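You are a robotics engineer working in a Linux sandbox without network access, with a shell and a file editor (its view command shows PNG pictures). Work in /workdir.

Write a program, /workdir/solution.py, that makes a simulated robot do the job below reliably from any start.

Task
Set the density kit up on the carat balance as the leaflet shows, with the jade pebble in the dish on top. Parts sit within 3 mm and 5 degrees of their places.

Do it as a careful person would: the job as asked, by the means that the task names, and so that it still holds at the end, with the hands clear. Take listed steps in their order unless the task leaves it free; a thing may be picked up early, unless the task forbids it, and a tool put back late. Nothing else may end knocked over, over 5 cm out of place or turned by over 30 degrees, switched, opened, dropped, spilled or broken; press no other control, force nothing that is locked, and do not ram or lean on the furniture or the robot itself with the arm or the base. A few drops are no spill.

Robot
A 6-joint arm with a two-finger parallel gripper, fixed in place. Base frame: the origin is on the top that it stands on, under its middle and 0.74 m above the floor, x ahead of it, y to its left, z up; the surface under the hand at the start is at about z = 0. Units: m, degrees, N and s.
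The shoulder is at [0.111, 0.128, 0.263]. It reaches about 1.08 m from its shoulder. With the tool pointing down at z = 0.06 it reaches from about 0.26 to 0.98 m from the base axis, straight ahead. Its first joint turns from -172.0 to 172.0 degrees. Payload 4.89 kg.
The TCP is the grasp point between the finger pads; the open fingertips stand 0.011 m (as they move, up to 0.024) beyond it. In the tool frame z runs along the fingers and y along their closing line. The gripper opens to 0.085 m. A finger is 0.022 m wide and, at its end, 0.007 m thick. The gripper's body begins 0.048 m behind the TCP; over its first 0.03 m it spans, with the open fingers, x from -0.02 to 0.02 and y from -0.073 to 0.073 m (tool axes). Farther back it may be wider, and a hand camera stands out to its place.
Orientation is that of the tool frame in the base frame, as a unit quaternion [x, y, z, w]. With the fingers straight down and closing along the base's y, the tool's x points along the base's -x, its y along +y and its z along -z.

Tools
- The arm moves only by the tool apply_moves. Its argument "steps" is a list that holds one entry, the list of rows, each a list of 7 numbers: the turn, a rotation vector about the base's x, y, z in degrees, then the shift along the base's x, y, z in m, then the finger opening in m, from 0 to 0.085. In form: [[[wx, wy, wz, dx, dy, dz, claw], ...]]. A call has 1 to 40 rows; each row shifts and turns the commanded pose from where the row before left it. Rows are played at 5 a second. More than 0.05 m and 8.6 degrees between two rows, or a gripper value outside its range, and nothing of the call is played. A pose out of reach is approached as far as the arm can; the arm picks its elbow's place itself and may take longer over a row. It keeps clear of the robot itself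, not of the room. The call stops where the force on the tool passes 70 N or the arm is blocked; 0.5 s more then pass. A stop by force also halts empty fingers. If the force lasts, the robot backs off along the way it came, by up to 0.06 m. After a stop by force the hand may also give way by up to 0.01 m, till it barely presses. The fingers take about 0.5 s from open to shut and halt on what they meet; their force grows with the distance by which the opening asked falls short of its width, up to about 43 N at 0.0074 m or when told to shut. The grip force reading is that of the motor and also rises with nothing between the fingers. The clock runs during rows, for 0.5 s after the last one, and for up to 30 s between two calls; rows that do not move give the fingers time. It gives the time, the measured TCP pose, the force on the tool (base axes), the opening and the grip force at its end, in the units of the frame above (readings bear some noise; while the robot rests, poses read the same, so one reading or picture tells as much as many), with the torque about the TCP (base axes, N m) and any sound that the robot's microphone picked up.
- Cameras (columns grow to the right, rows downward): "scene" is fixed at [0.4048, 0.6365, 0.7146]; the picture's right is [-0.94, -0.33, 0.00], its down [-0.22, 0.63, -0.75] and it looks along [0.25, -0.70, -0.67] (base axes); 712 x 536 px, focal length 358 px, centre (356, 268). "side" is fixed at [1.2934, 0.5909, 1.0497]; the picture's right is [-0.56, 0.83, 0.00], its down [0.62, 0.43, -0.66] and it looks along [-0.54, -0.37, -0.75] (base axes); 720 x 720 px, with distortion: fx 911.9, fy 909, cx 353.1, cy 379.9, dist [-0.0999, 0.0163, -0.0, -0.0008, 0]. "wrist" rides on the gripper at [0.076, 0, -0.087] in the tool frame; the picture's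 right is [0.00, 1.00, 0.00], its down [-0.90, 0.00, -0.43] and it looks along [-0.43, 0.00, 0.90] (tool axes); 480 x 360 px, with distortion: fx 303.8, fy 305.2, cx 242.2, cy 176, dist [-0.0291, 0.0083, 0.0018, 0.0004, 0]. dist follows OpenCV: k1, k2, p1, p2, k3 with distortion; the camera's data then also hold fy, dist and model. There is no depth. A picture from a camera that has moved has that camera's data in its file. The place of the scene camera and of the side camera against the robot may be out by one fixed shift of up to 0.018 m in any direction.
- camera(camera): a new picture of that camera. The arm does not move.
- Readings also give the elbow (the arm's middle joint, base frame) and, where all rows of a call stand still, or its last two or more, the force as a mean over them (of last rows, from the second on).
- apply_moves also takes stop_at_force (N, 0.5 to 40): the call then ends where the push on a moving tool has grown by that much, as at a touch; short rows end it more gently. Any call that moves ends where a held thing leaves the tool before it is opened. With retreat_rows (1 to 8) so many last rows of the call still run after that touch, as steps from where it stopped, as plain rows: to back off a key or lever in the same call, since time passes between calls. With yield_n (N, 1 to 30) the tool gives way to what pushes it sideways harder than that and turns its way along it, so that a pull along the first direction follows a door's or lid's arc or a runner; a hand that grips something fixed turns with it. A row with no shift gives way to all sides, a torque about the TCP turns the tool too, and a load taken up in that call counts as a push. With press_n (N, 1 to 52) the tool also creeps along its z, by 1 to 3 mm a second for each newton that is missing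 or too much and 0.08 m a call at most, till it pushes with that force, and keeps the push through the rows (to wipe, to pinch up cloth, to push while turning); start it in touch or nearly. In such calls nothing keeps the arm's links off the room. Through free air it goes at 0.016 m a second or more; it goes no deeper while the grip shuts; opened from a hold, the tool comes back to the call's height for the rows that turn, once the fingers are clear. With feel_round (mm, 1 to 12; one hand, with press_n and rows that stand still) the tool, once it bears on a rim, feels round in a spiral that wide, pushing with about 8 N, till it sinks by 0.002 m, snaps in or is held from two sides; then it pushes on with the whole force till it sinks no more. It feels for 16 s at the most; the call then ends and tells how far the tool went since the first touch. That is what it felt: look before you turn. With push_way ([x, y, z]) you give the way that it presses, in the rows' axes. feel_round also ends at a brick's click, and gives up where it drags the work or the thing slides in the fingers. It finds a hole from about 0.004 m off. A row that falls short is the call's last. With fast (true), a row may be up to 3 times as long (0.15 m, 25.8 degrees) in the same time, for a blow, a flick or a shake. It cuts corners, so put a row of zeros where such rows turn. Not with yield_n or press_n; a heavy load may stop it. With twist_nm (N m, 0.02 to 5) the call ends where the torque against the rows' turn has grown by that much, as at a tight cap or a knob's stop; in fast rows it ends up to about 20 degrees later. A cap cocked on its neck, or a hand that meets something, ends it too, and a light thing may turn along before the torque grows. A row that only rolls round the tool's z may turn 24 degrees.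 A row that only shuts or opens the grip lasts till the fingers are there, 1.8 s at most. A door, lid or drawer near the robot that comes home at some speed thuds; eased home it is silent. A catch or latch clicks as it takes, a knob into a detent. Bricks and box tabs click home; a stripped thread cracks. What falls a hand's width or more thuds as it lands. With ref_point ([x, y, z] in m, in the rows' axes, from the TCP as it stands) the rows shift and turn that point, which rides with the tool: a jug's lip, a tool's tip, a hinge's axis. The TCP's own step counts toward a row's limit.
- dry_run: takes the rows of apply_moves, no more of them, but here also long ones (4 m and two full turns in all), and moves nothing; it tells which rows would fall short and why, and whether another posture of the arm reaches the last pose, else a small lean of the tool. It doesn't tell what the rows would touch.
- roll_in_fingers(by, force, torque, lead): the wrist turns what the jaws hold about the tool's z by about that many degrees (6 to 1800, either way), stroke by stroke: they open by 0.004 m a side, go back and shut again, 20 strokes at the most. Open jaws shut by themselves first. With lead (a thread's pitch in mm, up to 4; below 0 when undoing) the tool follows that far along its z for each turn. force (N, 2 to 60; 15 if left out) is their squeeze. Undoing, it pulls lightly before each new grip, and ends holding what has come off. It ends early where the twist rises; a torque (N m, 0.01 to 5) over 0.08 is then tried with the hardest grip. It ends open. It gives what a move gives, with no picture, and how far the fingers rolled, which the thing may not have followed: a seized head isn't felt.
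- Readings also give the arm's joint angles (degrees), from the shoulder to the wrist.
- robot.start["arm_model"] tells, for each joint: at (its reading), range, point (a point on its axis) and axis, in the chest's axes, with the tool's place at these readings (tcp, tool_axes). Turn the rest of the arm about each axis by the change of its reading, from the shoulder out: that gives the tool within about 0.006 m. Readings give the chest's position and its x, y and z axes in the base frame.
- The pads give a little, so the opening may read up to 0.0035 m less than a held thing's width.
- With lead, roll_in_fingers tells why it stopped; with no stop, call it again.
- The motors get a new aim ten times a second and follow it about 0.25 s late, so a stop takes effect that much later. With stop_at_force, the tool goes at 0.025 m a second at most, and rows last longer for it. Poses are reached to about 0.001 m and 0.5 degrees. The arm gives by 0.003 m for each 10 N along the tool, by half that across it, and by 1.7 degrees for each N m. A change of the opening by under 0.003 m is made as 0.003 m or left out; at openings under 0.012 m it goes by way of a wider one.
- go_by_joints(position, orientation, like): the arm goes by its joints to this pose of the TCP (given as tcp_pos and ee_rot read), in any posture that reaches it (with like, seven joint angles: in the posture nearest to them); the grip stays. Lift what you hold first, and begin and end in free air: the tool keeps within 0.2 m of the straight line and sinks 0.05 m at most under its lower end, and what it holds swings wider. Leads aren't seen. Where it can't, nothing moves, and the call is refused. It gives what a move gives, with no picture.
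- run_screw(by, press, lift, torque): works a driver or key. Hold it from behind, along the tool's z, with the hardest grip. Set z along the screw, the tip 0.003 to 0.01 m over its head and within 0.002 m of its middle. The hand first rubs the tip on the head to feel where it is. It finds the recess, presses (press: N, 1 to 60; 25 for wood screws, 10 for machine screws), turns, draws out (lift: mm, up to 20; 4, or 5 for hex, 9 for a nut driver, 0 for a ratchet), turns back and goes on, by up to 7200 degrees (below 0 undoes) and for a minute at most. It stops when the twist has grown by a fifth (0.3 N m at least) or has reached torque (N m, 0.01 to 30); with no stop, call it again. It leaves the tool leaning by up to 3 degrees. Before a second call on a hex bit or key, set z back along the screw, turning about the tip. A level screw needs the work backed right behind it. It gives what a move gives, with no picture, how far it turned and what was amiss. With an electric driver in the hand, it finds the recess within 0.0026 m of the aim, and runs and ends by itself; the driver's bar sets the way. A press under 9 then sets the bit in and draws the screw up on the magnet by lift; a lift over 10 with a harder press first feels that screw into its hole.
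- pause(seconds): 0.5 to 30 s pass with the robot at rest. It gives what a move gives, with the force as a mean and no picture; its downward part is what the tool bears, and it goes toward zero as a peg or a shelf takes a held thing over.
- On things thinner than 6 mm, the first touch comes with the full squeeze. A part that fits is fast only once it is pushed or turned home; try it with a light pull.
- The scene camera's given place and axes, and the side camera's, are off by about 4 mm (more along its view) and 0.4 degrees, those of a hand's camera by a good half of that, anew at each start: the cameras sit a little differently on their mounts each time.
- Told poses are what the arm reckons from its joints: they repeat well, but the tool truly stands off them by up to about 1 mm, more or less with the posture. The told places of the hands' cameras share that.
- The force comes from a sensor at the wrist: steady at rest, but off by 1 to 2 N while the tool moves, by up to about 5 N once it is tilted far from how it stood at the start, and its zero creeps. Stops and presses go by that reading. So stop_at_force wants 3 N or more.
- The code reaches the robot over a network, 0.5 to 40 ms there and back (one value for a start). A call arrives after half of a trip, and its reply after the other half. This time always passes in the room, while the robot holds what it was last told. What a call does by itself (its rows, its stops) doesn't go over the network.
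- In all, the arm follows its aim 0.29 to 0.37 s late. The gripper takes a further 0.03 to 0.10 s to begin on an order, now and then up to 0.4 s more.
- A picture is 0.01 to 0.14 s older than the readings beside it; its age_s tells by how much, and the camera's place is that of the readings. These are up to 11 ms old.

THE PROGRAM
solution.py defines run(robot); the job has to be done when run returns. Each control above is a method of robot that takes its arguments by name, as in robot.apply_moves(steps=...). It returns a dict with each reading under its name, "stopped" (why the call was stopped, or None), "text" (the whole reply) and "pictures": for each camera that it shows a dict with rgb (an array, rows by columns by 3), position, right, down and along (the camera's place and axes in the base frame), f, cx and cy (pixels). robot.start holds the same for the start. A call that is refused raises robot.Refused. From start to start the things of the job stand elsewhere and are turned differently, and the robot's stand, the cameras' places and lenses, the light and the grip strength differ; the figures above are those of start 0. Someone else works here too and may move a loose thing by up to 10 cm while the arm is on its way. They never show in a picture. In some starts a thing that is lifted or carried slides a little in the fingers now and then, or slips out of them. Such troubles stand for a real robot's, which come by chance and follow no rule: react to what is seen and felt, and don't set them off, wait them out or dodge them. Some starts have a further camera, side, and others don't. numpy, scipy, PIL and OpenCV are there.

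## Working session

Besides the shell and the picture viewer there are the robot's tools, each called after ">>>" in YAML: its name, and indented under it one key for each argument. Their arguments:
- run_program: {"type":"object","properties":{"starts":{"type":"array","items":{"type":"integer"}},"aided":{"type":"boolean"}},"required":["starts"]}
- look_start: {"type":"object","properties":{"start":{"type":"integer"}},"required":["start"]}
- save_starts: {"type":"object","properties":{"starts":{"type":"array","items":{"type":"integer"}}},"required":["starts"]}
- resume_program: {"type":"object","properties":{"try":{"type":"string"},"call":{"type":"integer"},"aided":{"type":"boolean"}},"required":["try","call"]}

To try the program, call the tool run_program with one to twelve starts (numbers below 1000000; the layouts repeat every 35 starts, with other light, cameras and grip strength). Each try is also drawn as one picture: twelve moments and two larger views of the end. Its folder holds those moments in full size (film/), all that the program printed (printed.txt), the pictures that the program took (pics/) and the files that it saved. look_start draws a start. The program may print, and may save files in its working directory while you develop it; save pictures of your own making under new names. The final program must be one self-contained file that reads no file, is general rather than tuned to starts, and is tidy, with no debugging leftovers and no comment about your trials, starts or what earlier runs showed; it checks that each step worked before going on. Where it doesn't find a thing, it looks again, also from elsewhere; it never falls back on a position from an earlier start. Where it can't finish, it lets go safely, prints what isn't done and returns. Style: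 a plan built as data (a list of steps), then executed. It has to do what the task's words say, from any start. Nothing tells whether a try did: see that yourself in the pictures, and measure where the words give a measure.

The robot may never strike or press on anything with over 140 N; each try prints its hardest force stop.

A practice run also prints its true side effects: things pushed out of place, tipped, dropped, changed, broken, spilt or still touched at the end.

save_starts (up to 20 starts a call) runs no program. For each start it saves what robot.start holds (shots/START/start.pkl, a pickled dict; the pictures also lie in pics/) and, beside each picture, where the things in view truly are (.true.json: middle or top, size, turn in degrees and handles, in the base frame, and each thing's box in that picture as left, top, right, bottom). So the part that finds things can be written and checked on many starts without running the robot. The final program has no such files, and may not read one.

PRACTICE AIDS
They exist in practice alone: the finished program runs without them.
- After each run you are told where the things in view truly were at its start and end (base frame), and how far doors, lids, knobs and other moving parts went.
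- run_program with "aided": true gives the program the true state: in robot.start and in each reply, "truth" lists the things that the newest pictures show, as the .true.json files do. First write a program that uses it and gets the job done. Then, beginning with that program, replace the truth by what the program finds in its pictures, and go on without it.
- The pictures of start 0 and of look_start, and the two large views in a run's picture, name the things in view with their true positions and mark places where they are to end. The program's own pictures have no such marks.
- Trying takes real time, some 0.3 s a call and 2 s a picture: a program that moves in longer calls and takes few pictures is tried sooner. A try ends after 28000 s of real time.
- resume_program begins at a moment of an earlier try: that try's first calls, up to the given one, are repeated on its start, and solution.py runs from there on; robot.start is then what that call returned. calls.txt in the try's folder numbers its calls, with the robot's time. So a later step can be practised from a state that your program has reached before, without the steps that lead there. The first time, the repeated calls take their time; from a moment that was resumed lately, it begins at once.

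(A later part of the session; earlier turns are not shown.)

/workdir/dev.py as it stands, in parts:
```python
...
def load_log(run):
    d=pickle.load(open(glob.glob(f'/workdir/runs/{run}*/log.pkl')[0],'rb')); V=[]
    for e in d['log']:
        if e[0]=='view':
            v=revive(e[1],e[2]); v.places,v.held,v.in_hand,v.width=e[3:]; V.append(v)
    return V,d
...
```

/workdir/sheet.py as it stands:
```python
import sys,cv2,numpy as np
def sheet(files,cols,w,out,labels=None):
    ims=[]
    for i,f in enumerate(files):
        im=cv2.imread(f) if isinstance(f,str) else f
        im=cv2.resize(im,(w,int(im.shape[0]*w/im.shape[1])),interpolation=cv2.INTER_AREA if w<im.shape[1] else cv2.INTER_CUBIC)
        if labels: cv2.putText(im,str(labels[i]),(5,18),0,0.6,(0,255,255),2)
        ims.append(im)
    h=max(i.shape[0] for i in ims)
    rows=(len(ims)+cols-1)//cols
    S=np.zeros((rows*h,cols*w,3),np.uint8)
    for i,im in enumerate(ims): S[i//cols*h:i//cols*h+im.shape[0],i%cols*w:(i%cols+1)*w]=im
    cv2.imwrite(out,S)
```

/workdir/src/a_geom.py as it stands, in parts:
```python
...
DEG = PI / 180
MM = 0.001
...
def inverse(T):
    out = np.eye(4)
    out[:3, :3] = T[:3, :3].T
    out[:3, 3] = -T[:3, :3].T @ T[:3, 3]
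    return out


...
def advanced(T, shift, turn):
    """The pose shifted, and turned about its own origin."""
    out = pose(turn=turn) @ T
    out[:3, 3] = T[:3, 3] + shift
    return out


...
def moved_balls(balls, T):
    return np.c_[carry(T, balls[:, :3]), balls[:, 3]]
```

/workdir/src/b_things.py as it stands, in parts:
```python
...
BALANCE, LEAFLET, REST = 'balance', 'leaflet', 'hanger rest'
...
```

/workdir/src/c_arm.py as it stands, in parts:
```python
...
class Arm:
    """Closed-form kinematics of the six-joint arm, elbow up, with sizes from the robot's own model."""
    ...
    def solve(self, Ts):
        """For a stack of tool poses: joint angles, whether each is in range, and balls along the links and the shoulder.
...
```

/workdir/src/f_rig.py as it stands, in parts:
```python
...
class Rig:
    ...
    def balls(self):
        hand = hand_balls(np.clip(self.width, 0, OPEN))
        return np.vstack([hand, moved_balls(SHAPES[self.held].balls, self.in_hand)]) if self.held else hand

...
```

>>> run_program:
  starts: [234,236,237,238,239,240,241,242]

```text
start 234: the program ran to its end; ended at 1058 s after 631 calls; force stops 0; side effects: none; picture: runs/034_start234/film.png
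truly, at the start (base frame, m): weighing frame middle [0.776, -0.013, 0.072], turned 165.0 degrees; beaker bridge middle [0.756, 0.239, 0.018], turned -84.0 degrees; density cup middle [0.743, 0.067, 0.035], turned 13.0 degrees; basket hanger middle [0.403, -0.072, 0.053], turned -112.0 degrees; weighing dish middle [0.312, 0.242, 0.011], turned -49.0 degrees; jade pebble middle [0.241, 0.158, 0.008], turned -155.0 degrees; carat balance middle [0.55, 0.067, 0.04], turned 180.0 degrees; hanger rest middle [0.327, -0.034, 0.056], turned -164.0 degrees; leaflet middle [0.587, -0.261, 0.133], turned -179.0 degrees
truly, at the end (base frame, m): weighing frame middle [0.55, 0.035, 0.138], turned -180.0 degrees; beaker bridge middle [0.55, 0.035, 0.08], turned 0.0 degrees; density cup middle [0.551, 0.035, 0.128], turned 47.0 degrees; basket hanger middle [0.55, 0.035, 0.162], turned 0.0 degrees; weighing dish middle [0.549, 0.035, 0.218], turned -68.0 degrees; jade pebble middle [0.552, 0.034, 0.228], turned -26.0 degrees; carat balance middle [0.55, 0.067, 0.04], turned -180.0 degrees; hanger rest middle [0.327, -0.034, 0.056], turned -164.0 degrees; leaflet middle [0.587, -0.261, 0.133], turned -179.0 degrees
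dropped; trying again
[17|45] event frame slipped [ 0.726 -0.002  0.061]
dropped; trying again
[38|109] event bridge slipped [0.646 0.175 0.071]
dropped; trying again
[62|182] event cup slipped [ 0.625 -0.067  0.072]
[72|208] event cup felt open=True 0.0009
dropped; trying again
[87|261] event hanger slipped [ 0.519 -0.069  0.073]
dropped; trying again
[111|331] event dish slipped [0.349 0.129 0.016]
dropped; trying again
[135|401] event pebble slipped [0.501 0.057 0.23 ]
The density kit is set up, with the pebble in the dish.

start 236: the program ran to its end; ended at 758 s after 423 calls; force stops 0; side effects: none; picture: runs/034_start236/film.png
truly, at the start (base frame, m): weighing frame middle [0.706, -0.009, 0.072], turned -156.0 degrees; beaker bridge middle [0.848, 0.094, 0.018], turned -121.0 degrees; density cup middle [0.719, 0.237, 0.035], turned 115.0 degrees; basket hanger middle [0.222, 0.248, 0.053], turned 68.0 degrees; weighing dish middle [0.326, 0.177, 0.011], turned -129.0 degrees; jade pebble middle [0.247, 0.215, 0.008], turned -136.0 degrees; carat balance middle [0.5, 0.067, 0.04], turned 180.0 degrees
truly, at the end (base frame, m): weighing frame middle [0.5, 0.035, 0.138], turned -180.0 degrees; beaker bridge middle [0.5, 0.035, 0.08], turned 180.0 degrees; density cup middle [0.5, 0.036, 0.128], turned 117.0 degrees; basket hanger middle [0.22, 0.173, 0.013], turned 64.0 degrees; weighing dish middle [0.327, 0.176, 0.011], turned -130.0 degrees; jade pebble middle [0.289, 0.19, 0.008], turned -66.0 degrees; hanger rest middle [0.28, 0.005, 0.056], turned 180.0 degrees; carat balance middle [0.5, 0.067, 0.04], turned -180.0 degrees
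dropped; trying again
[17|45] event frame slipped [0.665 0.012 0.074]
dropped; trying again
[38|110] event bridge slipped [0.766 0.089 0.018]
dropped; trying again
[62|179] event cup slipped [0.58  0.123 0.074]
[83|223] event cup at [ 2.  7. 61.] w0.051 o0.077 lean 33 cost 3.1 regrasp 0
[91|256] event cup felt open=True 0.0008
dropped; trying again
[106|315] event hanger slipped [0.268 0.188 0.045]
[113|331] gone pebble s0.00 n3.0 c1.0 d[0. 0. 0.] r[0. 0. 0.]
 usual_fits
    for patch in sweep.patches(shape.colour, avoid):
                 ~~~~~~~~~~~~~^^^^^^^^^^^^^^^^^^^^^
  File "solution.py", line 933, in patches
    volume[likely] *= avoid.distance(points[likely]) > 0.003
                      ~~~~~~~~~~~~~~^^^^^^^^^^^^^^^^
  File "solution.py", line 144, in distance
    local = self._local(points)
  File "solution.py", line 139, in _local
    return every.reshape(len(points), -1, 3) - np.einsum('kij,ki->kj', self.axes, self.centre)
           ~~~~~~~~~~~~~^^^^^^^^^^^^^^^^^^^^
ValueError: cannot reshape array of size 0 into shape (0,newaxis,3)

start 237: the program ran to its end; ended at 1256 s after 739 calls; force stops 0; side effects: none; picture: runs/034_start237/film.png
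truly, at the start (base frame, m): weighing frame middle [0.755, -0.161, 0.072], turned 169.0 degrees; beaker bridge middle [0.764, -0.014, 0.018], turned -101.0 degrees; density cup middle [0.808, 0.1, 0.035], turned -104.0 degrees; basket hanger middle [0.446, 0.204, 0.053], turned 40.0 degrees; weighing dish middle [0.364, 0.059, 0.011], turned 7.0 degrees; jade pebble middle [0.223, -0.01, 0.008], turned -143.0 degrees; carat balance middle [0.55, 0.017, 0.04], turned 180.0 degrees; hanger rest middle [0.33, -0.045, 0.056], turned 180.0 degrees; leaflet middle [0.644, -0.32, 0.133], turned 179.0 degrees
truly, at the end (base frame, m): weighing frame middle [0.55, -0.015, 0.138], turned 1.0 degrees; beaker bridge middle [0.55, -0.015, 0.08], turned -180.0 degrees; density cup middle [0.55, -0.015, 0.128], turned -163.0 degrees; basket hanger middle [0.55, -0.015, 0.162], turned 1.0 degrees; weighing dish middle [0.551, -0.015, 0.218], turned -57.0 degrees; jade pebble middle [0.55, -0.014, 0.228], turned -165.0 degrees; carat balance middle [0.55, 0.018, 0.04], turned 180.0 degrees; hanger rest middle [0.33, -0.045, 0.056], turned 180.0 degrees; leaflet middle [0.644, -0.32, 0.133], turned 179.0 degrees
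dropped; trying again
the arm stopped on its way (stopped in row 19: the held thing left the tool; the commanded pose is now the measured one); trying again
[18|50] event frame slipped [ 0.78  -0.118  0.016]
[22|60] gone bridge s0.31 n2.7 c0.7 d[ 8.1  2.6 -0.2] r[ 0.  -0.  -1.6]
[26|68] gone bridge s0.23 n2.7 c0.8 d[3.9 1.9 0.2] r[ 0.  0. -1.]
dropped; trying again
[47|133] event bridge slipped [0.72  0.04  0.056]
dropped; trying again
[71|203] event cup slipped [0.694 0.068 0.06 ]
[81|229] event cup felt open=True 0.0007
dropped; trying again
[96|280] event hanger slipped [0.424 0.071 0.061]
[107|304] event hanger at [  0. -17.  76.] w0.006 o0.032 lean 45 cost 4.2 regrasp 0
dropped; trying again
[129|380] event dish slipped [0.479 0.011 0.221]
[140|404] event dish at [  2.  -9. -16.] w0.026 o0.052 lean 45 cost 3.7 regrasp 75
dropped; trying again
[170|499] event pebble slipped [ 0.549 -0.011  0.25 ]
The density kit is set up, with the pebble in the dish.

start 238: the program ran to its end; ended at 1427 s after 820 calls; force stops 0; side effects: none; picture: runs/034_start238/film.png
truly, at the start (base frame, m): weighing frame middle [0.777, -0.182, 0.072], turned -147.0 degrees; beaker bridge middle [0.813, -0.065, 0.018], turned -153.0 degrees; density cup middle [0.971, 0.024, 0.035], turned -21.0 degrees; basket hanger middle [0.458, -0.037, 0.053], turned -89.0 degrees; weighing dish middle [0.441, 0.072, 0.011], turned -71.0 degrees; jade pebble middle [0.261, -0.128, 0.008], turned -171.0 degrees; carat balance middle [0.6, -0.083, 0.04], turned 180.0 degrees; hanger rest middle [0.38, -0.145, 0.056], turned 180.0 degrees; leaflet middle [0.518, -0.376, 0.133], turned 169.0 degrees
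truly, at the end (base frame, m): weighing frame middle [0.6, -0.115, 0.138], turned 180.0 degrees; beaker bridge middle [0.601, -0.115, 0.08], turned 180.0 degrees; density cup middle [0.6, -0.115, 0.128], turned -29.0 degrees; basket hanger middle [0.601, -0.115, 0.162], turned 0.0 degrees; weighing dish middle [0.601, -0.115, 0.218], turned 9.0 degrees; jade pebble middle [0.598, -0.115, 0.23], turned -89.0 degrees; carat balance middle [0.6, -0.083, 0.04], turned -180.0 degrees; hanger rest middle [0.38, -0.145, 0.056], turned -180.0 degrees; leaflet middle [0.524, -0.375, 0.133], turned 169.0 degrees
dropped; trying again
dropped; trying again
[37|120] event bridge slipped [ 0.727 -0.031  0.067]
dropped; trying again
dropped; trying again
[84|259] event hanger slipped [ 0.544 -0.154  0.158]
the arm stopped on its way (stopped in row 7: the held thing left the tool; the commanded pose is now the measured one); trying again
[98|297] event hanger slipped [ 0.529 -0.16   0.11 ]
[116|343] event hanger not in: 0.0009 0.0155 0.1
[118|350] event hanger not in: 0.0006 0.0159 0.4
[120|358] event hanger not in: 0.0013 0.0153 0.2
[122|365] event hanger not in: 0.0010 0.0155 0.3
[124|372] event hanger not in: 0.0012 0.0153 0.2
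[126|381] event hanger not in: 0.0018 0.0155 0.2
[128|390] event hanger not in: 0.0027 0.0156 0.3
dropped; trying again
[138|427] event dish slipped [ 0.566 -0.075  0.212]
dropped; trying again
[164|505] event pebble slipped [ 0.355 -0.146  0.134]
the fingers met something on their way down to the pebble; trying again
the fingers met something on their way down to the pebble; trying again
the fingers met something on their way down to the pebble; trying again
The density kit is set up, with the pebble in the dish.

start 239: the program ran to its end; ended at 1530 s after 870 calls; force stops 0; side effects: none; picture: runs/034_start239/film.png
truly, at the start (base frame, m): weighing frame middle [0.83, 0.015, 0.072], turned -175.0 degrees; beaker bridge middle [0.784, 0.202, 0.018], turned -89.0 degrees; density cup middle [0.93, 0.223, 0.035], turned 168.0 degrees; basket hanger middle [0.364, 0.158, 0.053], turned 148.0 degrees; weighing dish middle [0.339, 0.292, 0.011], turned -110.0 degrees; jade pebble middle [0.289, 0.193, 0.008], turned -159.0 degrees; leaflet middle [0.723, -0.184, 0.133], turned -168.0 degrees; carat balance middle [0.6, 0.117, 0.04], turned 180.0 degrees; hanger rest middle [0.38, 0.055, 0.056], turned 180.0 degrees
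truly, at the end (base frame, m): weighing frame middle [0.6, 0.085, 0.138], turned -180.0 degrees; beaker bridge middle [0.6, 0.085, 0.08], turned 0.0 degrees; density cup middle [0.599, 0.086, 0.128], turned 154.0 degrees; basket hanger middle [0.599, 0.085, 0.162], turned 0.0 degrees; weighing dish middle [0.6, 0.085, 0.218], turned -50.0 degrees; jade pebble middle [0.598, 0.084, 0.228], turned -69.0 degrees; carat balance middle [0.6, 0.118, 0.04], turned -180.0 degrees; hanger rest middle [0.379, 0.055, 0.056], turned 180.0 degrees; leaflet middle [0.723, -0.184, 0.133], turned -168.0 degrees
dropped; trying again
[17|46] event frame slipped [0.728 0.025 0.074]
dropped; trying again
[38|111] event bridge slipped [0.672 0.18  0.074]
[49|135] event bridge at [ 0. 41. 11.] w0.0576 o0.084 lean 45 cost 4.2 regrasp 90
the bridge has slid so far that the hand has no room; trying again
the bridge has slid so far that the hand has no room; trying again
[82|229] event bridge at [ 0. 37. 10.] w0.0576 o0.084 lean 30 cost 3.4 regrasp 90
[91|259] event bridge at [  0. -19.  28.] w0.0576 o0.084 lean 30 cost 2.4 regrasp 0
dropped; trying again
[113|337] event cup slipped [0.743 0.171 0.056]
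[123|363] event cup felt open=True 0.0010
dropped; trying again
[138|416] event hanger slipped [0.473 0.134 0.067]
[149|440] event hanger at [  0. -20.   4.] w0.032 o0.058 lean 15 cost 2.4 regrasp 94
[158|473] event hanger at [ -0. -18.  76.] w0.006 o0.032 lean 45 cost 4.2 regrasp 0
dropped; trying again
[180|547] event dish slipped [0.495 0.094 0.198]
dropped; trying again
[204|615] event pebble slipped [0.507 0.119 0.195]
The density kit is set up, with the pebble in the dish.

start 240: the program ran to its end; ended at 1272 s after 718 calls; force stops 0; side effects: none; picture: runs/034_start240/film.png
truly, at the start (base frame, m): weighing frame middle [0.632, -0.491, 0.072], turned 130.0 degrees; beaker bridge middle [0.792, -0.324, 0.018], turned -120.0 degrees; density cup middle [0.716, -0.57, 0.035], turned 98.0 degrees; basket hanger middle [0.225, -0.157, 0.043], turned -175.0 degrees; weighing dish middle [0.466, -0.099, 0.011], turned -26.0 degrees; jade pebble middle [0.422, 0.039, 0.008], turned -164.0 degrees; carat balance middle [0.507, -0.27, 0.04], turned 135.0 degrees; hanger rest middle [0.289, -0.138, 0.056], turned 147.0 degrees
truly, at the end (base frame, m): weighing frame middle [0.484, -0.293, 0.138], turned 136.0 degrees; beaker bridge middle [0.484, -0.293, 0.08], turned -45.0 degrees; density cup middle [0.484, -0.294, 0.128], turned -6.0 degrees; basket hanger middle [0.485, -0.293, 0.162], turned -44.0 degrees; weighing dish middle [0.484, -0.294, 0.218], turned -41.0 degrees; jade pebble middle [0.442, -0.18, 0.008], turned -63.0 degrees; carat balance middle [0.507, -0.27, 0.04], turned 135.0 degrees; hanger rest middle [0.289, -0.138, 0.056], turned 147.0 degrees; leaflet middle [0.389, -0.538, 0.133], turned 137.0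 degrees
dropped; trying again
dropped; trying again
[37|115] event bridge slipped [ 0.579 -0.262  0.073]
dropped; trying again
[63|190] event cup slipped [ 0.482 -0.414  0.074]
[74|214] event cup at [ 0.  6. 63.] w0.051 o0.077 lean 45 cost 3.2 regrasp 0
[88|261] event cup felt open=True 0.0007
dropped; trying again
[105|318] event hanger slipped [ 0.367 -0.272  0.077]
[116|342] event hanger at [ 0. 19. 67.] w0.006 o0.032 lean 0 cost 1.0 regrasp 94
[125|372] event hanger at [ 0. 18. 76.] w0.006 o0.032 lean 45 cost 4.2 regrasp 0
dropped; trying again
[147|447] event dish slipped [ 0.483 -0.173  0.126]
the dish can't be seen in the same place any more; trying again
dropped; trying again
[182|546] event pebble slipped [ 0.454 -0.181  0.151]
Stopped: there is no room to grip the pebble.
Not done: put the pebble into the dish.

start 241: the program ran to its end; ended at 470 s after 270 calls; force stops 0; side effects: none; picture: runs/034_start241/film.png
truly, at the start (base frame, m): weighing frame middle [0.112, -0.784, 0.072], turned 68.0 degrees; beaker bridge middle [0.283, -0.818, 0.018], turned -118.0 degrees; density cup middle [-0.014, -0.784, 0.035], turned -171.0 degrees; basket hanger middle [0.336, -0.382, 0.053], turned 57.0 degrees; weighing dish middle [0.299, -0.225, 0.011], turned 93.0 degrees; jade pebble middle [0.196, -0.294, 0.008], turned 122.0 degrees; carat balance middle [0.167, -0.55, 0.04], turned 90.0 degrees; leaflet middle [-0.151, -0.447, 0.133], turned 86.0 degrees; hanger rest middle [0.105, -0.33, 0.056], turned 90.0 degrees
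truly, at the end (base frame, m): weighing frame middle [0.135, -0.55, 0.138], turned 90.0 degrees; beaker bridge middle [0.135, -0.55, 0.08], turned -90.0 degrees; density cup middle [0.0, -0.573, 0.026], turned -102.0 degrees; basket hanger middle [0.336, -0.382, 0.053], turned 57.0 degrees; weighing dish middle [0.299, -0.225, 0.011], turned 93.0 degrees; jade pebble middle [0.196, -0.294, 0.008], turned 122.0 degrees; carat balance middle [0.167, -0.55, 0.04], turned 90.0 degrees; leaflet middle [-0.152, -0.447, 0.133], turned 86.0 degrees; hanger rest middle [0.105, -0.33, 0.056], turned 90.0 degrees
dropped; trying again
[17|45] event frame slipped [ 0.118 -0.715  0.069]
dropped; trying again
[38|110] event bridge slipped [ 0.193 -0.781  0.022]
dropped; trying again
[62|183] event cup slipped [ 0.118 -0.554  0.109]
Stopped: there is no room to grip the cup.
Not done: put the cup into the bridge's ring.
Not done: put the hanger onto the frame's pins.
Not done: put the dish onto the hanger's pin.
Not done: put the pebble into the dish.

start 242: the program ran to its end; ended at 1336 s after 746 calls; force stops 0; side effects: pressed on wallx+ with the arm or base; picture: runs/034_start242/film.png
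truly, at the start (base frame, m): weighing frame middle [0.474, -0.124, 0.072], turned -45.0 degrees; beaker bridge middle [0.37, -0.182, 0.018], turned -156.0 degrees; density cup middle [0.288, -0.288, 0.035], turned -68.0 degrees; basket hanger middle [0.57, -0.626, 0.053], turned -54.0 degrees; weighing dish middle [0.735, -0.403, 0.011], turned 124.0 degrees; jade pebble middle [0.638, -0.563, 0.008], turned -23.0 degrees
truly, at the end (base frame, m): weighing frame middle [0.506, -0.343, 0.138], turned -45.0 degrees; beaker bridge middle [0.506, -0.343, 0.08], turned -45.0 degrees; density cup middle [-0.132, -0.826, -0.714], turned -40.0 degrees; basket hanger middle [0.57, -0.626, 0.053], turned -54.0 degrees; weighing dish middle [0.735, -0.403, 0.011], turned 124.0 degrees; jade pebble middle [0.638, -0.563, 0.008], turned -23.0 degrees; carat balance middle [0.483, -0.366, 0.04], turned -45.0 degrees; hanger rest middle [0.682, -0.477, 0.056], turned -45.0 degrees; leaflet middle [0.671, -0.077, 0.133], turned -43.0 degrees
0576 o0.084 lean 45 cost 4.2 regrasp 90
no free way was found for the arm; trying again
dropped; trying again
the arm stopped on its way (stopped in row 6: the arm was blocked; the commanded pose is now the measured one); trying again
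the arm stopped on its way (stopped in row 14: the arm was blocked (forearm on something outside); the commanded pose is now the measured one); trying again
the arm stopped on its way (stopped in row 14: the arm was blocked (forearm on something outside); the commanded pose is now the measured one); trying again
the arm stopped on its way (stopped in row 14: the arm was blocked (forearm on something outside); the commanded pose is now the measured one); trying again
the arm stopped on its way (stopped in row 14: the arm was blocked (forearm on something outside); the commanded pose is now the measured one); trying again
the arm stopped on its way (stopped in row 14: the arm was blocked (forearm on something outside); the commanded pose is now the measured one); trying again
the arm stopped on its way (stopped in row 14: the arm was blocked (forearm on something outside); the commanded pose is now the measured one); trying again
the arm stopped on its way (stopped in row 14: the arm was blocked (forearm on something outside); the commanded pose is now the measured one); trying again
the arm stopped on its way (stopped in row 14: the arm was blocked (forearm on something outside); the commanded pose is now the measured one); trying again
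the arm stopped on its way (stopped in row 14: the arm was blocked (forearm on something outside); the commanded pose is now the measured one); trying again
the arm stopped on its way (stopped in row 14: the arm was blocked (forearm on something outside); the commanded pose is now the measured one); trying again
the arm stopped on its way (stopped in row 14: the arm was blocked (forearm on something outside); the commanded pose is now the measured one); trying again
the arm stopped on its way (stopped in row 14: the arm was blocked (forearm on something outside); the commanded pose is now the measured one); trying again
the arm stopped on its way (stopped in row 14: the arm was blocked (forearm on something outside); the commanded pose is now the measured one); trying again
Stopped: the cup doesn't get onto its seat.
Not done: put the cup into the bridge's ring.
Not done: put the hanger onto the frame's pins.
Not done: put the dish onto the hanger's pin.
Not done: put the pebble into the dish.
```

```bash
cd /workdir && grep -v "in hand\|hover\|target" runs/034_start242/notes.txt | sed -n '12,62p' | cut -c1-150; grep -n "blocked" runs/034_start242/moves.txt | head -3
```

```text
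[16|39] gripped frame w0.008 claw0.0000 f43.9 F[0.3, -0.1, 0.8]
[17|41] way frame low [16, 18, 73, 73, 77, 97, 100]
[17|44] trouble frame 
[17|45] event frame slipped [ 0.515 -0.295  0.078]
[21|55] seek frame s0.66 n2.8 c1.0 [ 618.2 -260.5   11.1] y137.7 t56.0
[25|63] locate frame s0.66 n3.1 c1.0 d[0.2 0.5 0.2] r[ 0.4 -0.7  0. ]
[25|63] chosen frame at [-54.  16.  64.] w0.0078 o0.034 lean 15 cost 1.9 
[27|72] gripped frame w0.008 claw0.0000 f44.1 F[-0.3, 0.0, 0.3]
[28|74] way frame low [72, 51, 73, 73, 76, 98, 100]
[31|82] aligned frame d[-0.4 -0.1 16.1] r[0.2 0.2 0.2] F[-1.31, -1.3, -1.95] None
[31|83] lowered frame d[ 0.2  0.  -0.4] r[0.2 0.2 0.2] F[-1.46, -0.4, 0.23] None
[35|94] seated frame s0.72 n2.0 c1.0 [ 505.7 -342.8   66.2] y135.0 t0.1 [0.5 0.1 0.1]
[37|98] locate bridge s0.60 n1.3 c0.7 d[-0.4  0.1 -0.2] r[ 0.   0.  -0.2]
[37|98] chosen bridge at [  0. -35.  35.] w0.0576 o0.084 lean 0 cost 0.0 
[39|107] gripped bridge w0.058 claw0.0496 f42.6 F[-0.1, -0.5, 0.8]
[40|109] way bridge low [16, 16, 45, 91, 199, 199, 199, 197, 93]
[40|112] trouble bridge 
[40|113] event bridge slipped [ 0.478 -0.323  0.199]
[43|121] seated frame s0.73 n2.0 c1.0 [ 505.7 -343.    66.1] y134.9 t0.1 [0.4 0.  0.1]
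[47|129] seek bridge s0.50 n0.5 c0.7 [421.7 -11.9  51.4] y35.5 t133.6
[51|137] locate bridge s0.17 n1.7 c0.2 d[-3.7  7.1  3.1] r[-1.3  1.2 -1.5]
[55|145] locate bridge s0.14 n1.8 c0.2 d[-2.5  5.6 -7.2] r[-0.9 -2.3  2.5]
[56|148] trouble bridge 
[59|156] seated frame s0.72 n2.0 c1.0 [ 505.8 -342.8   66.8] y135.0 t0.1 [0.6 0.7 0.1]
[63|164] locate bridge s0.15 n1.6 c0.4 d[-3.7  2.2 13. ] r[-2.   0.8  1.3]
[64|167] trouble bridge 
[67|175] seated frame s0.75 n2.2 c1.0 [ 505.7 -342.8   66.6] y135.0 t0.1 [0.5 0.5 0.1]
[71|183] locate bridge s0.15 n2.0 c0.4 d[-6.1  9.4 14.2] r[ 0.6 -3.   3.2]
[75|191] seek bridge s0.77 n1.6 c0.9 [391.7  29.8  35.7] y-145.1 t180.0
[79|199] locate bridge s0.72 n1.6 c0.8 d[-0.1  0.2  0.4] r[ 0.  -0.4 -0.1]
[79|199] event bridge at [ 0. 41. 11.] w0.0576 o0.084 lean 45 cost 4.2 regrasp 90
[81|209] gripped bridge w0.058 claw0.0496 f35.2 F[-1.6, -0.5, 1.6]
[82|211] event bridge slid
[82|211] way bridge high
[88|230] locate bridge s0.62 n2.2 c0.9 d[-0.4 -0.6  0.5] r[-0.2  0.1  0. ]
[88|230] chosen bridge at [-0. 41. 32.] w0.0576 o0.084 lean 45 cost 3.2 
[88|231] trouble bridge 
[91|239] seated frame s0.74 n2.1 c1.0 [ 505.9 -343.1   66.9] y134.9 t0.1 [0.5 0.8 0.1]
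[95|247] locate bridge s0.55 n2.3 c0.9 d[ 0.   0.5 -0.1] r[ 0.6 -0.3 -0.1]
[95|247] chosen bridge at [ 0. 41. 32.] w0.0576 o0.084 lean 45 cost 3.2 
[97|256] gripped bridge w0.058 claw0.0496 f43.6 F[-0.7, -0.3, 1.4]
[98|258] way bridge low [16, 16, 16, 16, 72, 189, 199, 199, 89]
[101|265] aligned bridge d[ 0.2 -0.1  9.1] r[ 0.1 -0.3 -0.2] F[-1.08, -1.17, -2.09] None
[101|266] lowered bridge d[0.7 0.2 0.8] r[ 0.1 -0.3 -0.2] F[-1.57, -1.4, -2.55] None
[105|277] seated bridge s0.61 n1.9 c0.9 [ 505.4 -343.3   62.5] y134.8 t0.6 [0.2 0.4 0.6]
[107|281] locate cup s0.74 n2.2 c1.0 d[ 0.4 -0.6 -0.4] r[ 0.   0.  -1.7]
[107|281] chosen cup at [ 0.  0. 65.] w0.051 o0.077 lean 0 cost 0.0 
[109|290] gripped cup w0.0512 claw0.0480 f16.6 F[0.0, -0.1, 0.1]
[110|292] way cup low [16, 19, 73, 73, 103, 123, 117, 119]
[110|295] trouble cup 
[111|298] way cup low [251, 209, 141, 73, 16, 16, 19]
91:148 n21 d[ 68.4 106.    1.2] r[   0.1   -0.1 -120.1] c0.0850 -> [246.5 -69.6 339.6] w0.0853 F[-0.4, 0.6, -0.3] stopped in row 19: the arm was blocked; 
102:167 n17 d[-123.3   62.3  -24. ] r[ 12.  -12.  -89.4] c0.0850 -> [337.7 -33.5 278.8] w0.0853 F[-1.1, -0.1, 0.4] stopped in row 15: the arm was blocked (
222:361 n13 d[100.5 236.9 -28.7] r[-14.2  -4.   29.9] c0.0850 -> [248.5 -92.5 328. ] w0.0853 F[0.0, 0.5, 0.3] stopped in row 6: the arm was blocked; t
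```

View /workdir/runs/034_start242/film.png

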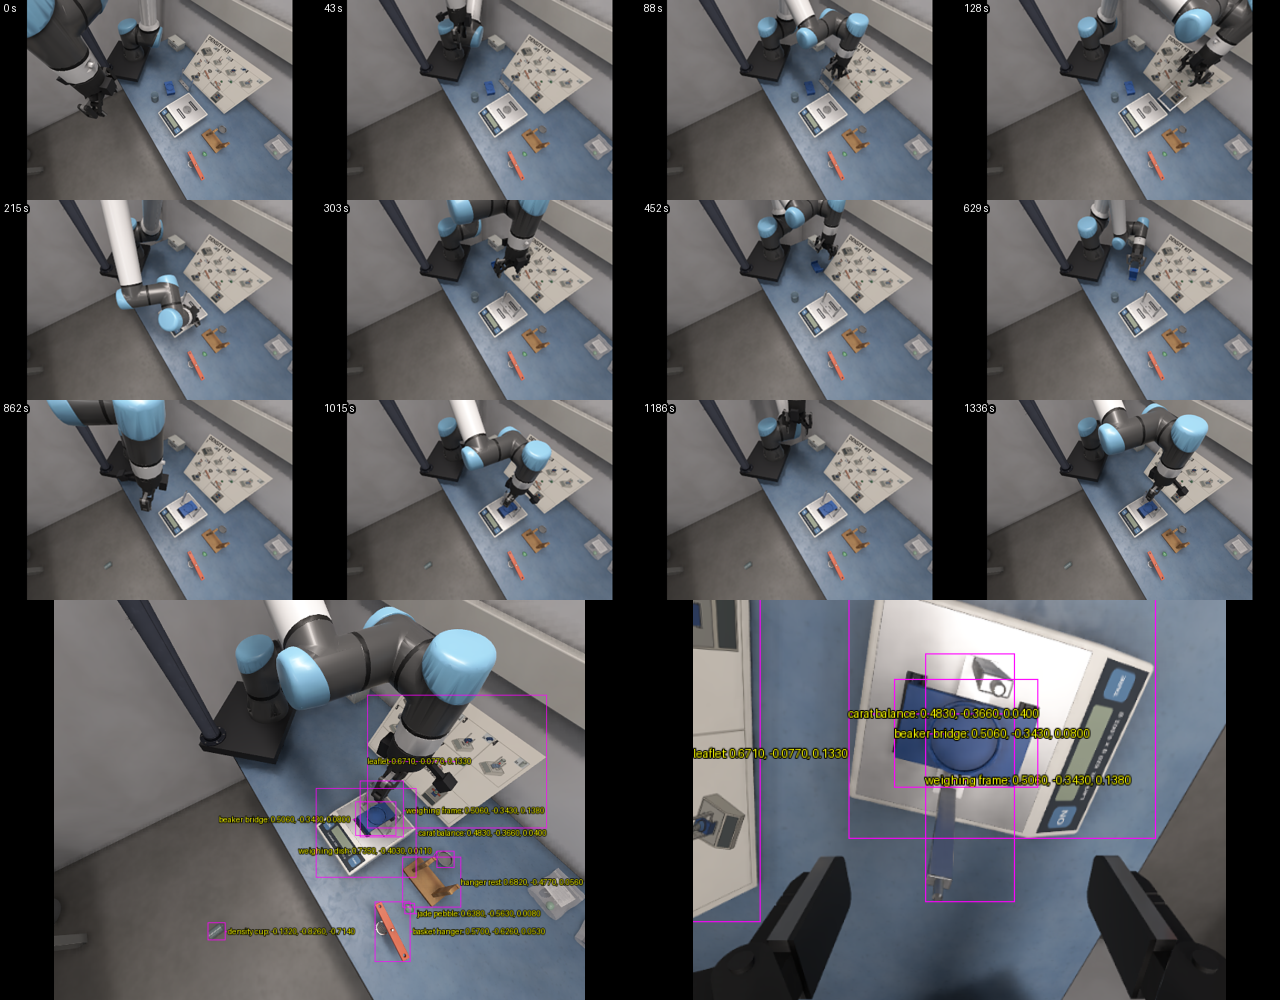

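```bash
cd /workdir && sed -n '/110|292/,$p' runs/034_start242/notes.txt | head -22 | cut -c1-150; sed -n '176,192p' runs/034_start242/moves.txt | cut -c1-170; cat > t_blk.py <<'E'
from dev import *
V,d=load_log('034_start242'); arm=Arm(d['start']); B=V[-1].places[BALANCE]
import re
L=open('runs/034_start242/moves.txt').read().splitlines()
print([l[-110:] for l in L if 'blocked' in l][:4])
print('base in bench', inverse(B)[:3,3])
for k in (55,56,57,64,65):
    v=V[k]; j,f,balls,sh=arm.solve(v.tool[None]); b=moved_balls(balls[0],inverse(B)); i=np.argmin(b[:,1]-b[:,3]); print(k,v.tool[:3,3].round(3),(j[0]/DEG).round(),i,b[i].round(3))
E
python t_blk.py; head -c 600 runs/034_start242/calls.txt | head -3; ls runs/034_start242
```

```text
[110|292] in hand cup s0.88 n0.7 c1.0 d[-0.5 -0.  -0. ] r[ 0.  -0.1 -0. ]
[110|292] way cup low [16, 19, 73, 73, 103, 123, 117, 119]
[110|295] trouble cup 
[111|298] in hand cup s0.16 n0.7 c1.0 d[-1.4  0.3 -0. ] r[-0.  0. -0.]
[111|298] in hand? cup s0.20 n0.7 c1.0 d[-3.9 -0.1  5.1] r[ 0.  -1.8 -0. ]
[111|298] way cup low [251, 209, 141, 73, 16, 16, 19]
[112|300] in hand cup s0.06 n0.7 c1.0 d[-0.7  0.1 -0. ] r[0. 0. 0.]
[112|300] in hand? cup s0.14 n0.5 c1.0 d[-9.3 -0.6 -8.4] r[ 0.   1.4 -0. ]
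[113|302] in hand cup s0.07 n0.7 c1.0 d[ 0.1 -0.8 -0. ] r[-0. -0. -0.]
[113|302] in hand? cup s0.13 n0.5 c1.0 d[-13.8   1.3 -10.1] r[ 0.1 -5.3  0. ]
[116|316] seated bridge s0.59 n1.9 c0.8 [ 505.  -342.9   62.5] y134.7 t1.1 [0.2 0.4 1.1]
[118|320] locate cup s0.07 n2.2 c1.0 d[5.  0.7 0. ] r[ 0.  0. -0.]
[122|328] seek cup s0.46 n0.7 c1.0 [ 502.6 -343.1   94.9] y133.2 t4.9
[126|336] locate cup s0.30 n4.0 c1.0 d[ 2.6 -0.1 -0.6] r[ 2.2  1.4 -0.9]
[132|348] seek cup s0.52 n0.8 c1.0 [1105.9 -527.5   23.1] y-89.6 t62.6
[132|348] locate cup s0.00 n0.0 c1.0 d[0. 0. 0.] r[0. 0. 0.]
[138|360] seek cup s0.57 n1.7 c1.0 [1082.6 -550.3   24.3] y142.1 t88.6
[138|361] trouble cup 
[141|369] seated bridge s0.61 n1.9 c0.9 [ 505.4 -343.3   62.2] y134.7 t0.4 [0.2 0.1 0.4]
[141|369] locate cup s0.00 n0.0 c1.0 d[0. 0. 0.] r[0. 0. 0.]
[141|369] seek cup s0.00 n0.0 c1.0 [1442.5 -526.4   -0.2] y135.2 t0.0
[143|374] trouble cup 
285 n7 d[  0.3   0.8 -39.1] r[ 0.   0.1 -0.2] c0.0770 -> [ 288.5 -287.1  110.3] w0.0771 F[0.5, 0.7, 1.0] None
287 n4 d[-0.2 -0.4  0.5] r[0. 0. 0.] c0.0770 -> [ 288.3 -287.   111.5] w0.0771 F[-0.3, 1.2, 0.4] None
288 n15 d[ -0.   -0.6 -45.8] r[-0.1  0.2  0.3] c0.0770 -> [ 288.2 -287.5   65.5] w0.0771 F[-0.1, 0.3, 0.1] None
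289 n4 d[ 0.1 -0.1  0.2] r[ 0.1 -0.4 -0.3] c0.0770 -> [ 288.1 -287.5   65.5] w0.0771 F[-0.1, -0.2, 0.3] None
290 n5 d[0. 0. 0.] r[0. 0. 0.] c0.0480 -> [ 288.1 -287.4   65.6] w0.0512 F[0.0, -0.1, 0.1] None
291 n11 d[ 0.  0. 15.] r[0. 0. 0.] c0.0480 -> [ 288.2 -288.3   80.2] w0.0512 F[-0.5, 0.6, -0.6] None
293 n11 d[123.3 -88.2  76.3] r[-0.1 -0.6 11.1] c0.0480 -> [ 411.5 -376.5  156.4] w0.0512 F[-0.2, 0.4, -1.1] None
294 n4 d[ 31.  -11.4  12.4] r[0.1 0.2 2.8] c0.0652 -> [ 442.5 -387.4  168.8] w0.0657 F[-0.2, -0.4, 0.4] None
295 n5 d[0. 0. 0.] r[0. 0. 0.] c0.0480 -> [ 442.5 -387.4  168.8] w0.0489 F[-0.5, -0.1, 0.4] None
296 n4 d[0. 0. 0.] r[0. 0. 0.] c0.0480 -> [ 442.5 -387.4  168.8] w0.0489 F[-0.4, -0.1, 0.5] None
297 n19 d[  0.    0.  147.1] r[0. 0. 0.] c0.0480 -> [ 442.3 -387.5  316. ] w0.0489 F[-0.5, -0.2, -0.2] None
299 n21 d[-170.4  107.2 -232.2] r[  0.4   0.4 -14.4] c0.0480 -> [ 271.8 -280.    83.7] w0.0489 F[-0.4, 0.5, -0.5] None
301 n7 d[ 0.1 -0.3 -6.9] r[-0.2  0.  -0.3] c0.0480 -> [ 272.1 -281.    76.8] w0.0489 F[-0.3, 0.2, 0.0] None
303 n4 d[-0.2  0.7 -4. ] r[-0.2  0.1  0.2] c0.0480 -> [ 271.9 -279.6   73. ] w0.0489 F[-0.2, 0.4, 0.4] None
304 n4 d[ 0.  -0.7 -0.2] r[ 0.3 -0.3  0.2] c0.0480 -> [ 272.4 -280.4   73. ] w0.0489 F[0.0, 0.6, -0.2] None
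305 n22 d[  0.    0.  -10.2] r[0. 0. 0.] c0.0480 -> [ 271.2 -280.6   61.5] w0.0489 F[0.3, 0.1, 0.2] None
306 n5 d[0. 0. 0.] r[0. 0. 0.] c0.0770 -> [ 271.2 -280.6   61.5] w0.0776 F[0.3, 0.3, 0.3] None
['0.1 -120.1] c0.0850 -> [246.5 -69.6 339.6] w0.0853 F[-0.4, 0.6, -0.3] stopped in row 19: the arm was blocked; ', '12.  -89.4] c0.0850 -> [337.7 -33.5 278.8] w0.0853 F[-1.1, -0.1, 0.4] stopped in row 15: the arm was blocked (', '  -4.   29.9] c0.0850 -> [248.5 -92.5 328. ] w0.0853 F[0.0, 0.5, 0.3] stopped in row 6: the arm was blocked; t', '0.1 0.1 0.1] c0.0850 -> [265.3 -70.6 337.5] w0.0853 F[-0.2, 0.1, 0.1] stopped in row 14: the arm was blocked (']
base in bench [0.59998188 0.11499208 0.00036901]
55 [ 0.405 -0.06   0.188] [ -43.  -13.  143.  126.   76. -104.] 17 [ 0.6   -0.06   0.429  0.065]
56 [ 0.185 -0.164  0.338] [ -93.  -51.  134.   83.   90. -123.] 20 [ 0.678 -0.264  0.53   0.065]
57 [ 0.504 -0.332  0.267] [-51.  12. 104. 115.  90.   9.] 17 [ 0.51  -0.057  0.43   0.065]
64 [ 0.437 -0.08   0.301] [ -32.  -15.  124.  110.   90. -122.] 16 [ 0.235 -0.138  0.563  0.046]
65 [ 0.496 -0.342  0.268] [-52.  12. 104. 115.  90. -52.] 17 [ 0.507 -0.056  0.43   0.065]
1 5.9 s dry_run
2 9.0 s apply_moves
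3 9.0 s camera
calls.txt
film
film.png
log.pkl
moves.txt
notes.txt
pics
printed.txt
solution.py
```

```bash
cd /workdir && cat > t_blk.py <<'E'
from dev import *
from multiprocessing import Pool
def one(f):
    d=pickle.load(open(f,'rb')); V=[e for e in d['log'] if e[0]=='view']
    if not V or 'arm_model' not in d['start'] or BALANCE not in V[-1][3]: return None
    arm=Arm(d['start']); B=V[-1][3][BALANCE]; Ts=np.array([e[1]['tool'] for e in V]); balls=arm.solve(Ts)[2]
    b=np.array([moved_balls(x,inverse(B)) for x in balls]); base=inverse(B)[:2,3]; s=np.sign(base[0])
    u=(s*b[...,0]+b[...,3]).max(1); low=Ts[:,2,3]<.16; v=(b[...,1]-b[...,3]).min(1)
    k=int(f.split('start')[1].split('/')[0])%35
    return k,base.round(2),round(u.max(),3),round(u[low].max(initial=0),3),round(v.min(),3),round((-s*b[...,0]+b[...,3]).max(),2)
if __name__=='__main__':
    V,d=load_log('034_start242'); arm=Arm(d['start']); B=V[-1].places[BALANCE]
    for k,p,r in ((55,(246.5,-69.6,339.6),(0,0,-115)),(63,(337.7,-33.5,278.8),(11,-11,-85))):
        T=advanced(V[k].tool,0,np.array(r)*DEG); T[:3,3]=np.array(p)*MM; j,f,balls,sh=arm.solve(T[None]); b=moved_balls(balls[0],inverse(B))
        print((j[0]/DEG).round(),'u',b[np.argmax(b[:,0]+b[:,3])].round(3),'v',b[np.argmin(b[:,1]-b[:,3])].round(3),b[0].round(3))
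    fs=[f for f in sorted(glob.glob('runs/03*/log.pkl'))+sorted(glob.glob('runs/02[78]*/log.pkl'))]
    with Pool(2) as P: R=[r for r in P.map(one,fs) if r]
    D=collections.defaultdict(list)
    for r in R: D[r[0]].append(r)
    for k in sorted(D): print(k,D[k][0][1],*[max(r[i] for r in D[k]) for i in (2,3)],min(r[4] for r in D[k]),max(r[5] for r in D[k]),end=' | ')
E
OMP_NUM_THREADS=1 python t_blk.py
```

```text
[-69. -68. 139.  85.  87. -13.] u [ 0.919 -0.085  0.423  0.05 ] v [ 0.865 -0.208  0.423  0.065] [ 0.919 -0.085  0.423  0.05 ]
[-47. -47. 145. 107.  79. -51.] u [ 0.864 -0.072  0.553  0.065] v [ 0.864 -0.072  0.553  0.065] [0.868 0.062 0.553 0.05 ]
0 [-0.6   0.01] 0.893 0.756 -0.268 0.35 | 1 [-0.6   0.06] 0.875 0.772 -0.323 0.37 | 2 [-0.5   0.06] 0.842 0.691 -0.295 0.45 | 3 [-0.6   0.06] 0.96 0.612 -0.334 0.41 | 4 [-0.6   0.07] 0.96 0.737 -0.237 0.35 | 5 [-0.6   0.02] 0.897 0.728 -0.361 0.4 | 6 [-0.6   0.02] 0.896 0.73 -0.308 0.4 | 7 [-0.6  -0.08] 0.927 0.803 -0.283 0.29 | 8 [-0.55 -0.13] 0.952 0.694 -0.348 0.41 | 9 [-0.55 -0.03] 0.854 0.766 -0.316 0.42 | 10 [-0.5  -0.03] 0.835 0.706 -0.302 0.38 | 11 [-0.55  0.12] 0.774 0.708 -0.253 0.41 | 12 [-0.55  0.01] 0.878 0.731 -0.384 0.41 | 13 [-0.6   0.07] 0.869 0.656 -0.292 0.38 | 14 [-0.55  0.02] 0.858 0.749 -0.377 0.44 | 15 [0.6  0.11] 0.85 0.641 -0.317 0.38 | 16 [-0.6  -0.08] 0.93 0.74 -0.305 0.3 | 17 [-0.6  -0.08] 0.923 0.738 -0.355 0.39 | 18 [-0.55 -0.09] 0.91 0.669 -0.327 0.39 | 19 [-0.5   0.07] 0.841 0.711 -0.353 0.45 | 20 [-0.6  -0.08] 0.932 0.733 -0.285 0.32 | 21 [-0.55  0.01] 0.879 0.724 -0.252 0.41 | 22 [-0.5  -0.03] 0.852 0.7 -0.34 0.44 | 23 [ 0.55 -0.14] 0.677 0.608 -0.336 0.4 | 24 [-0.55 -0.03] 0.893 0.797 -0.37 0.39 | 25 [-0.6  -0.09] 0.933 0.701 -0.321 0.31 | 26 [-0.5  -0.03] 0.854 0.703 -0.344 0.46 |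 27 [-0.55  0.02] 0.859 0.715 -0.367 0.41 | 28 [-0.6   0.11] 0.829 0.681 -0.299 0.41 | 29 [-0.6  -0.08] 0.92 0.76 -0.336 0.4 | 30 [-0.55 -0.13] 0.896 0.667 -0.379 0.41 | 31 [-0.55 -0.13] 0.952 0.759 -0.341 0.34 | 32 [0.6  0.11] 0.92 0.753 -0.364 0.33 | 33 [-0.6  -0.08] 0.885 0.737 -0.306 0.35 | 34 [-0.6  -0.09] 1.028 0.805 -0.267 0.32 | 
```

```bash
cd /workdir && sed -n '/98|297/,/131|/p' runs/034_start238/notes.txt | grep -v "in hand?" | cut -c1-140 | head -44;  sed -n '/164|505/,$p' runs/034_start238/notes.txt | grep -v "seated\|hover" | cut -c1-140 | head -20
```

```text
[98|297] event hanger slipped [ 0.529 -0.16   0.11 ]
[101|305] seated cup s0.71 n3.4 c1.0 [ 600.5 -115.    93.7] y-30.4 t0.6 [0.3 0.7 0.6]
[105|313] seek hanger s0.62 n3.1 c1.0 [ 492.1 -164.6   68.9] y166.0 t42.0
[109|321] locate hanger s0.59 n3.3 c0.9 d[ 0.3  3.3 -0.3] r[ 1.5 -0.3 -1.3]
[109|321] chosen hanger at [ 62.  -0. 105.] w0.018 o0.044 lean 7 cost 1.4 
[110|324] hover hanger s0.70 n0.9 c0.7 d[0.5 2.  0. ] r[ 1.  -0.4 -0.9]
[111|326] hover hanger s0.52 n0.7 c0.5 d[ 1.1  0.7 -0.2] r[ 0.4 -0.7 -0.6]
[111|330] gripped hanger w0.0179 claw0.0100 f18.8 F[0.1, -0.9, -0.7]
[112|332] in hand hanger s0.54 n0.5 c0.3 d[ 0.2  1.2 -0. ] r[-0.   0.1  0. ]
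[112|332] way hanger low [83, 78, 160, 175, 178]
[113|335] in hand hanger s0.41 n0.5 c0.5 d[-0.6 -0.  -0. ] r[0.1 0.  0. ]
[113|335] event hanger slid
[113|335] target frame s0.75 n0.3 c1.0 d[ 0.  -0.3  0. ] r[ 0.  -0.   0.3]
[114|337] in hand hanger s0.65 n0.3 c0.8 d[-0.  -0.1  0. ] r[-0. -0.  0.]
[115|339] in hand hanger s0.62 n0.3 c0.8 d[-0.  -0.2 -0. ] r[-0.  0.  0.]
[115|339] target frame s0.62 n0.3 c1.0 d[-0.4 -0.1 -0. ] r[ 0.  -0.   0.1]
[115|340] aligned hanger d[-0.   0.5 17.5] r[ 0.2 -0.1  0.1] F[-1.45, 0.32, 0.28] None
[115|341] lowered hanger d[-0.3  0.7 15.6] r[ 0.2 -0.1  0.1] F[-1.5, 0.0, 2.1] stopped in row 9: 
[115|342] lowered hanger d[-0.8  0.6 15.5] r[ 0.2 -0.1  0.1] F[-1.5, 0.4, 1.5] stopped in row 6: 
[116|343] in hand hanger s0.62 n0.3 c0.8 d[ 0.  -0.2 -0. ] r[-0.   0.1  0. ]
[116|343] event hanger not in: 0.0009 0.0155 0.1
[117|346] in hand hanger s0.62 n0.3 c0.8 d[ 0.  -0.3  0. ] r[-0.   0.1  0. ]
[117|346] target frame s0.58 n0.2 c1.0 d[-0.2 -0.1 -0. ] r[ 0.  -0.   0.1]
[117|347] aligned hanger d[ 0.6 -0.2 16.8] r[ 0.1 -0.1  0.1] F[-1.37, -0.05, -0.31] None
[117|348] lowered hanger d[ 0.5 -0.3 15.6] r[ 0.1 -0.1  0.1] F[-1.8, -0.3, 0.8] stopped in row 8: 
[117|349] lowered hanger d[ 0.4 -0.6 15.8] r[-0.  -0.3  0.1] F[-1.3, 0.0, 1.7] stopped in row 7: 
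[118|350] in hand hanger s0.62 n0.3 c0.8 d[-0.  -0.1  0. ] r[-0.  0.  0.]
[118|350] event hanger not in: 0.0006 0.0159 0.4
[119|353] in hand hanger s0.62 n0.3 c0.8 d[ 0.  -0.1  0. ] r[-0.  0.  0.]
[119|353] target frame s0.62 n0.3 c1.0 d[ 0.  -0.1  0. ] r[0.  0.  0.1]
[119|355] aligned hanger d[ 1.1  1.3 17.3] r[ 0.1 -0.2  0.1] F[-1.14, 0.4, -0.04] None
[119|356] lowered hanger d[ 1.   1.4 15.4] r[ 0.1 -0.2  0.1] F[0.1, -0.1, 1.6] stopped in row 8: 
[119|357] lowered hanger d[ 0.6  1.4 15.3] r[ 0.1 -0.2  0.1] F[-0.7, 0.3, 1.6] stopped in row 6: 
[120|358] in hand hanger s0.59 n0.3 c0.8 d[ 0.1 -0.3 -0. ] r[-0.   0.1  0. ]
[120|358] event hanger not in: 0.0013 0.0153 0.2
[121|361] in hand hanger s0.61 n0.3 c0.8 d[ 0.  -0.2  0. ] r[-0.  0.  0.]
[121|361] target frame s0.65 n0.2 c1.0 d[-0.4  0.2 -0. ] r[ 0.  -0.   0.1]
[121|362] aligned hanger d[ 1.2  0.4 17. ] r[-0.   0.   0.2] F[-0.5, 0.32, -0.15] None
[121|363] lowered hanger d[ 1.4  0.2 15.3] r[-0.  -0.1  0.2] F[-1.3, 0.5, 1.1] stopped in row 8: 
[121|364] lowered hanger d[ 1.2  0.4 15.4] r[-0.1 -0.2  0.3] F[-0.4, 0.2, 1.8] stopped in row 7: 
[122|365] in hand hanger s0.60 n0.3 c0.8 d[ 0.1 -0.3 -0. ] r[ 0.   0.1 -0. ]
[122|365] event hanger not in: 0.0010 0.0155 0.3
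[123|368] in hand hanger s0.59 n0.3 c0.8 d[ 0.1 -0.1  0. ] r[-0.   0.1  0. ]
[123|368] target frame s0.65 n0.2 c1.0 d[ 0.2 -0.3  0. ] r[0.  0.  0.1]
[164|505] event pebble slipped [ 0.355 -0.146  0.134]
[171|521] seek pebble s1.00 n0.5 c1.0 [ 116.6 -348.4   -0. ] y-136.0 t0.0
[173|525] locate pebble s1.00 n1.0 c1.0 d[ 1.7 -0.9  0. ] r[  0.    0.  -21.9]
[173|525] chosen pebble at [-2.  0. 28.] w0.024 o0.050 lean 15 cost 0.4 
[175|531] trouble pebble 
[180|544] locate pebble s1.00 n1.0 c1.0 d[-0.5 -0.1 -0.1] r[0.  0.  1.7]
[180|544] chosen pebble at [-2.  0. 28.] w0.024 o0.050 lean 15 cost 0.4 
[182|552] trouble pebble 
[187|565] locate pebble s1.00 n1.0 c1.0 d[ 0.6 -0.   0.1] r[ 0.   0.  -1.6]
[187|565] chosen pebble at [ 0.  0. 28.] w0.024 o0.050 lean 0 cost 0.3 
[189|572] trouble pebble 
[194|584] locate pebble s1.00 n1.0 c1.0 d[-0.5 -0.  -0. ] r[0.  0.  4.1]
[194|584] chosen pebble at [-2.  1. 28.] w0.024 o0.050 lean 15 cost 0.9 
[196|595] gripped pebble w0.0229 claw0.0120 f21.3 F[0.9, -0.8, 0.4]
[197|597] way pebble high
[198|600] target dish s0.82 n0.5 c1.0 d[-0.1 -0.   0. ] r[ 0. -0. -0.]
[200|604] target dish s0.71 n0.3 c1.0 d[-0.3  0.3  0. ] r[-0. -0.  0.]
[200|606] aligned pebble d[ 0.3 -0.1  2.8] r[-0.1 -0.  -0.2] F[0.46, 0.19, -0.47] None
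[200|607] lowered pebble d[0.4 0.2 0.5] r[-0.1 -0.  -0.2] F[0.51, 0.06, -0.79] None
```

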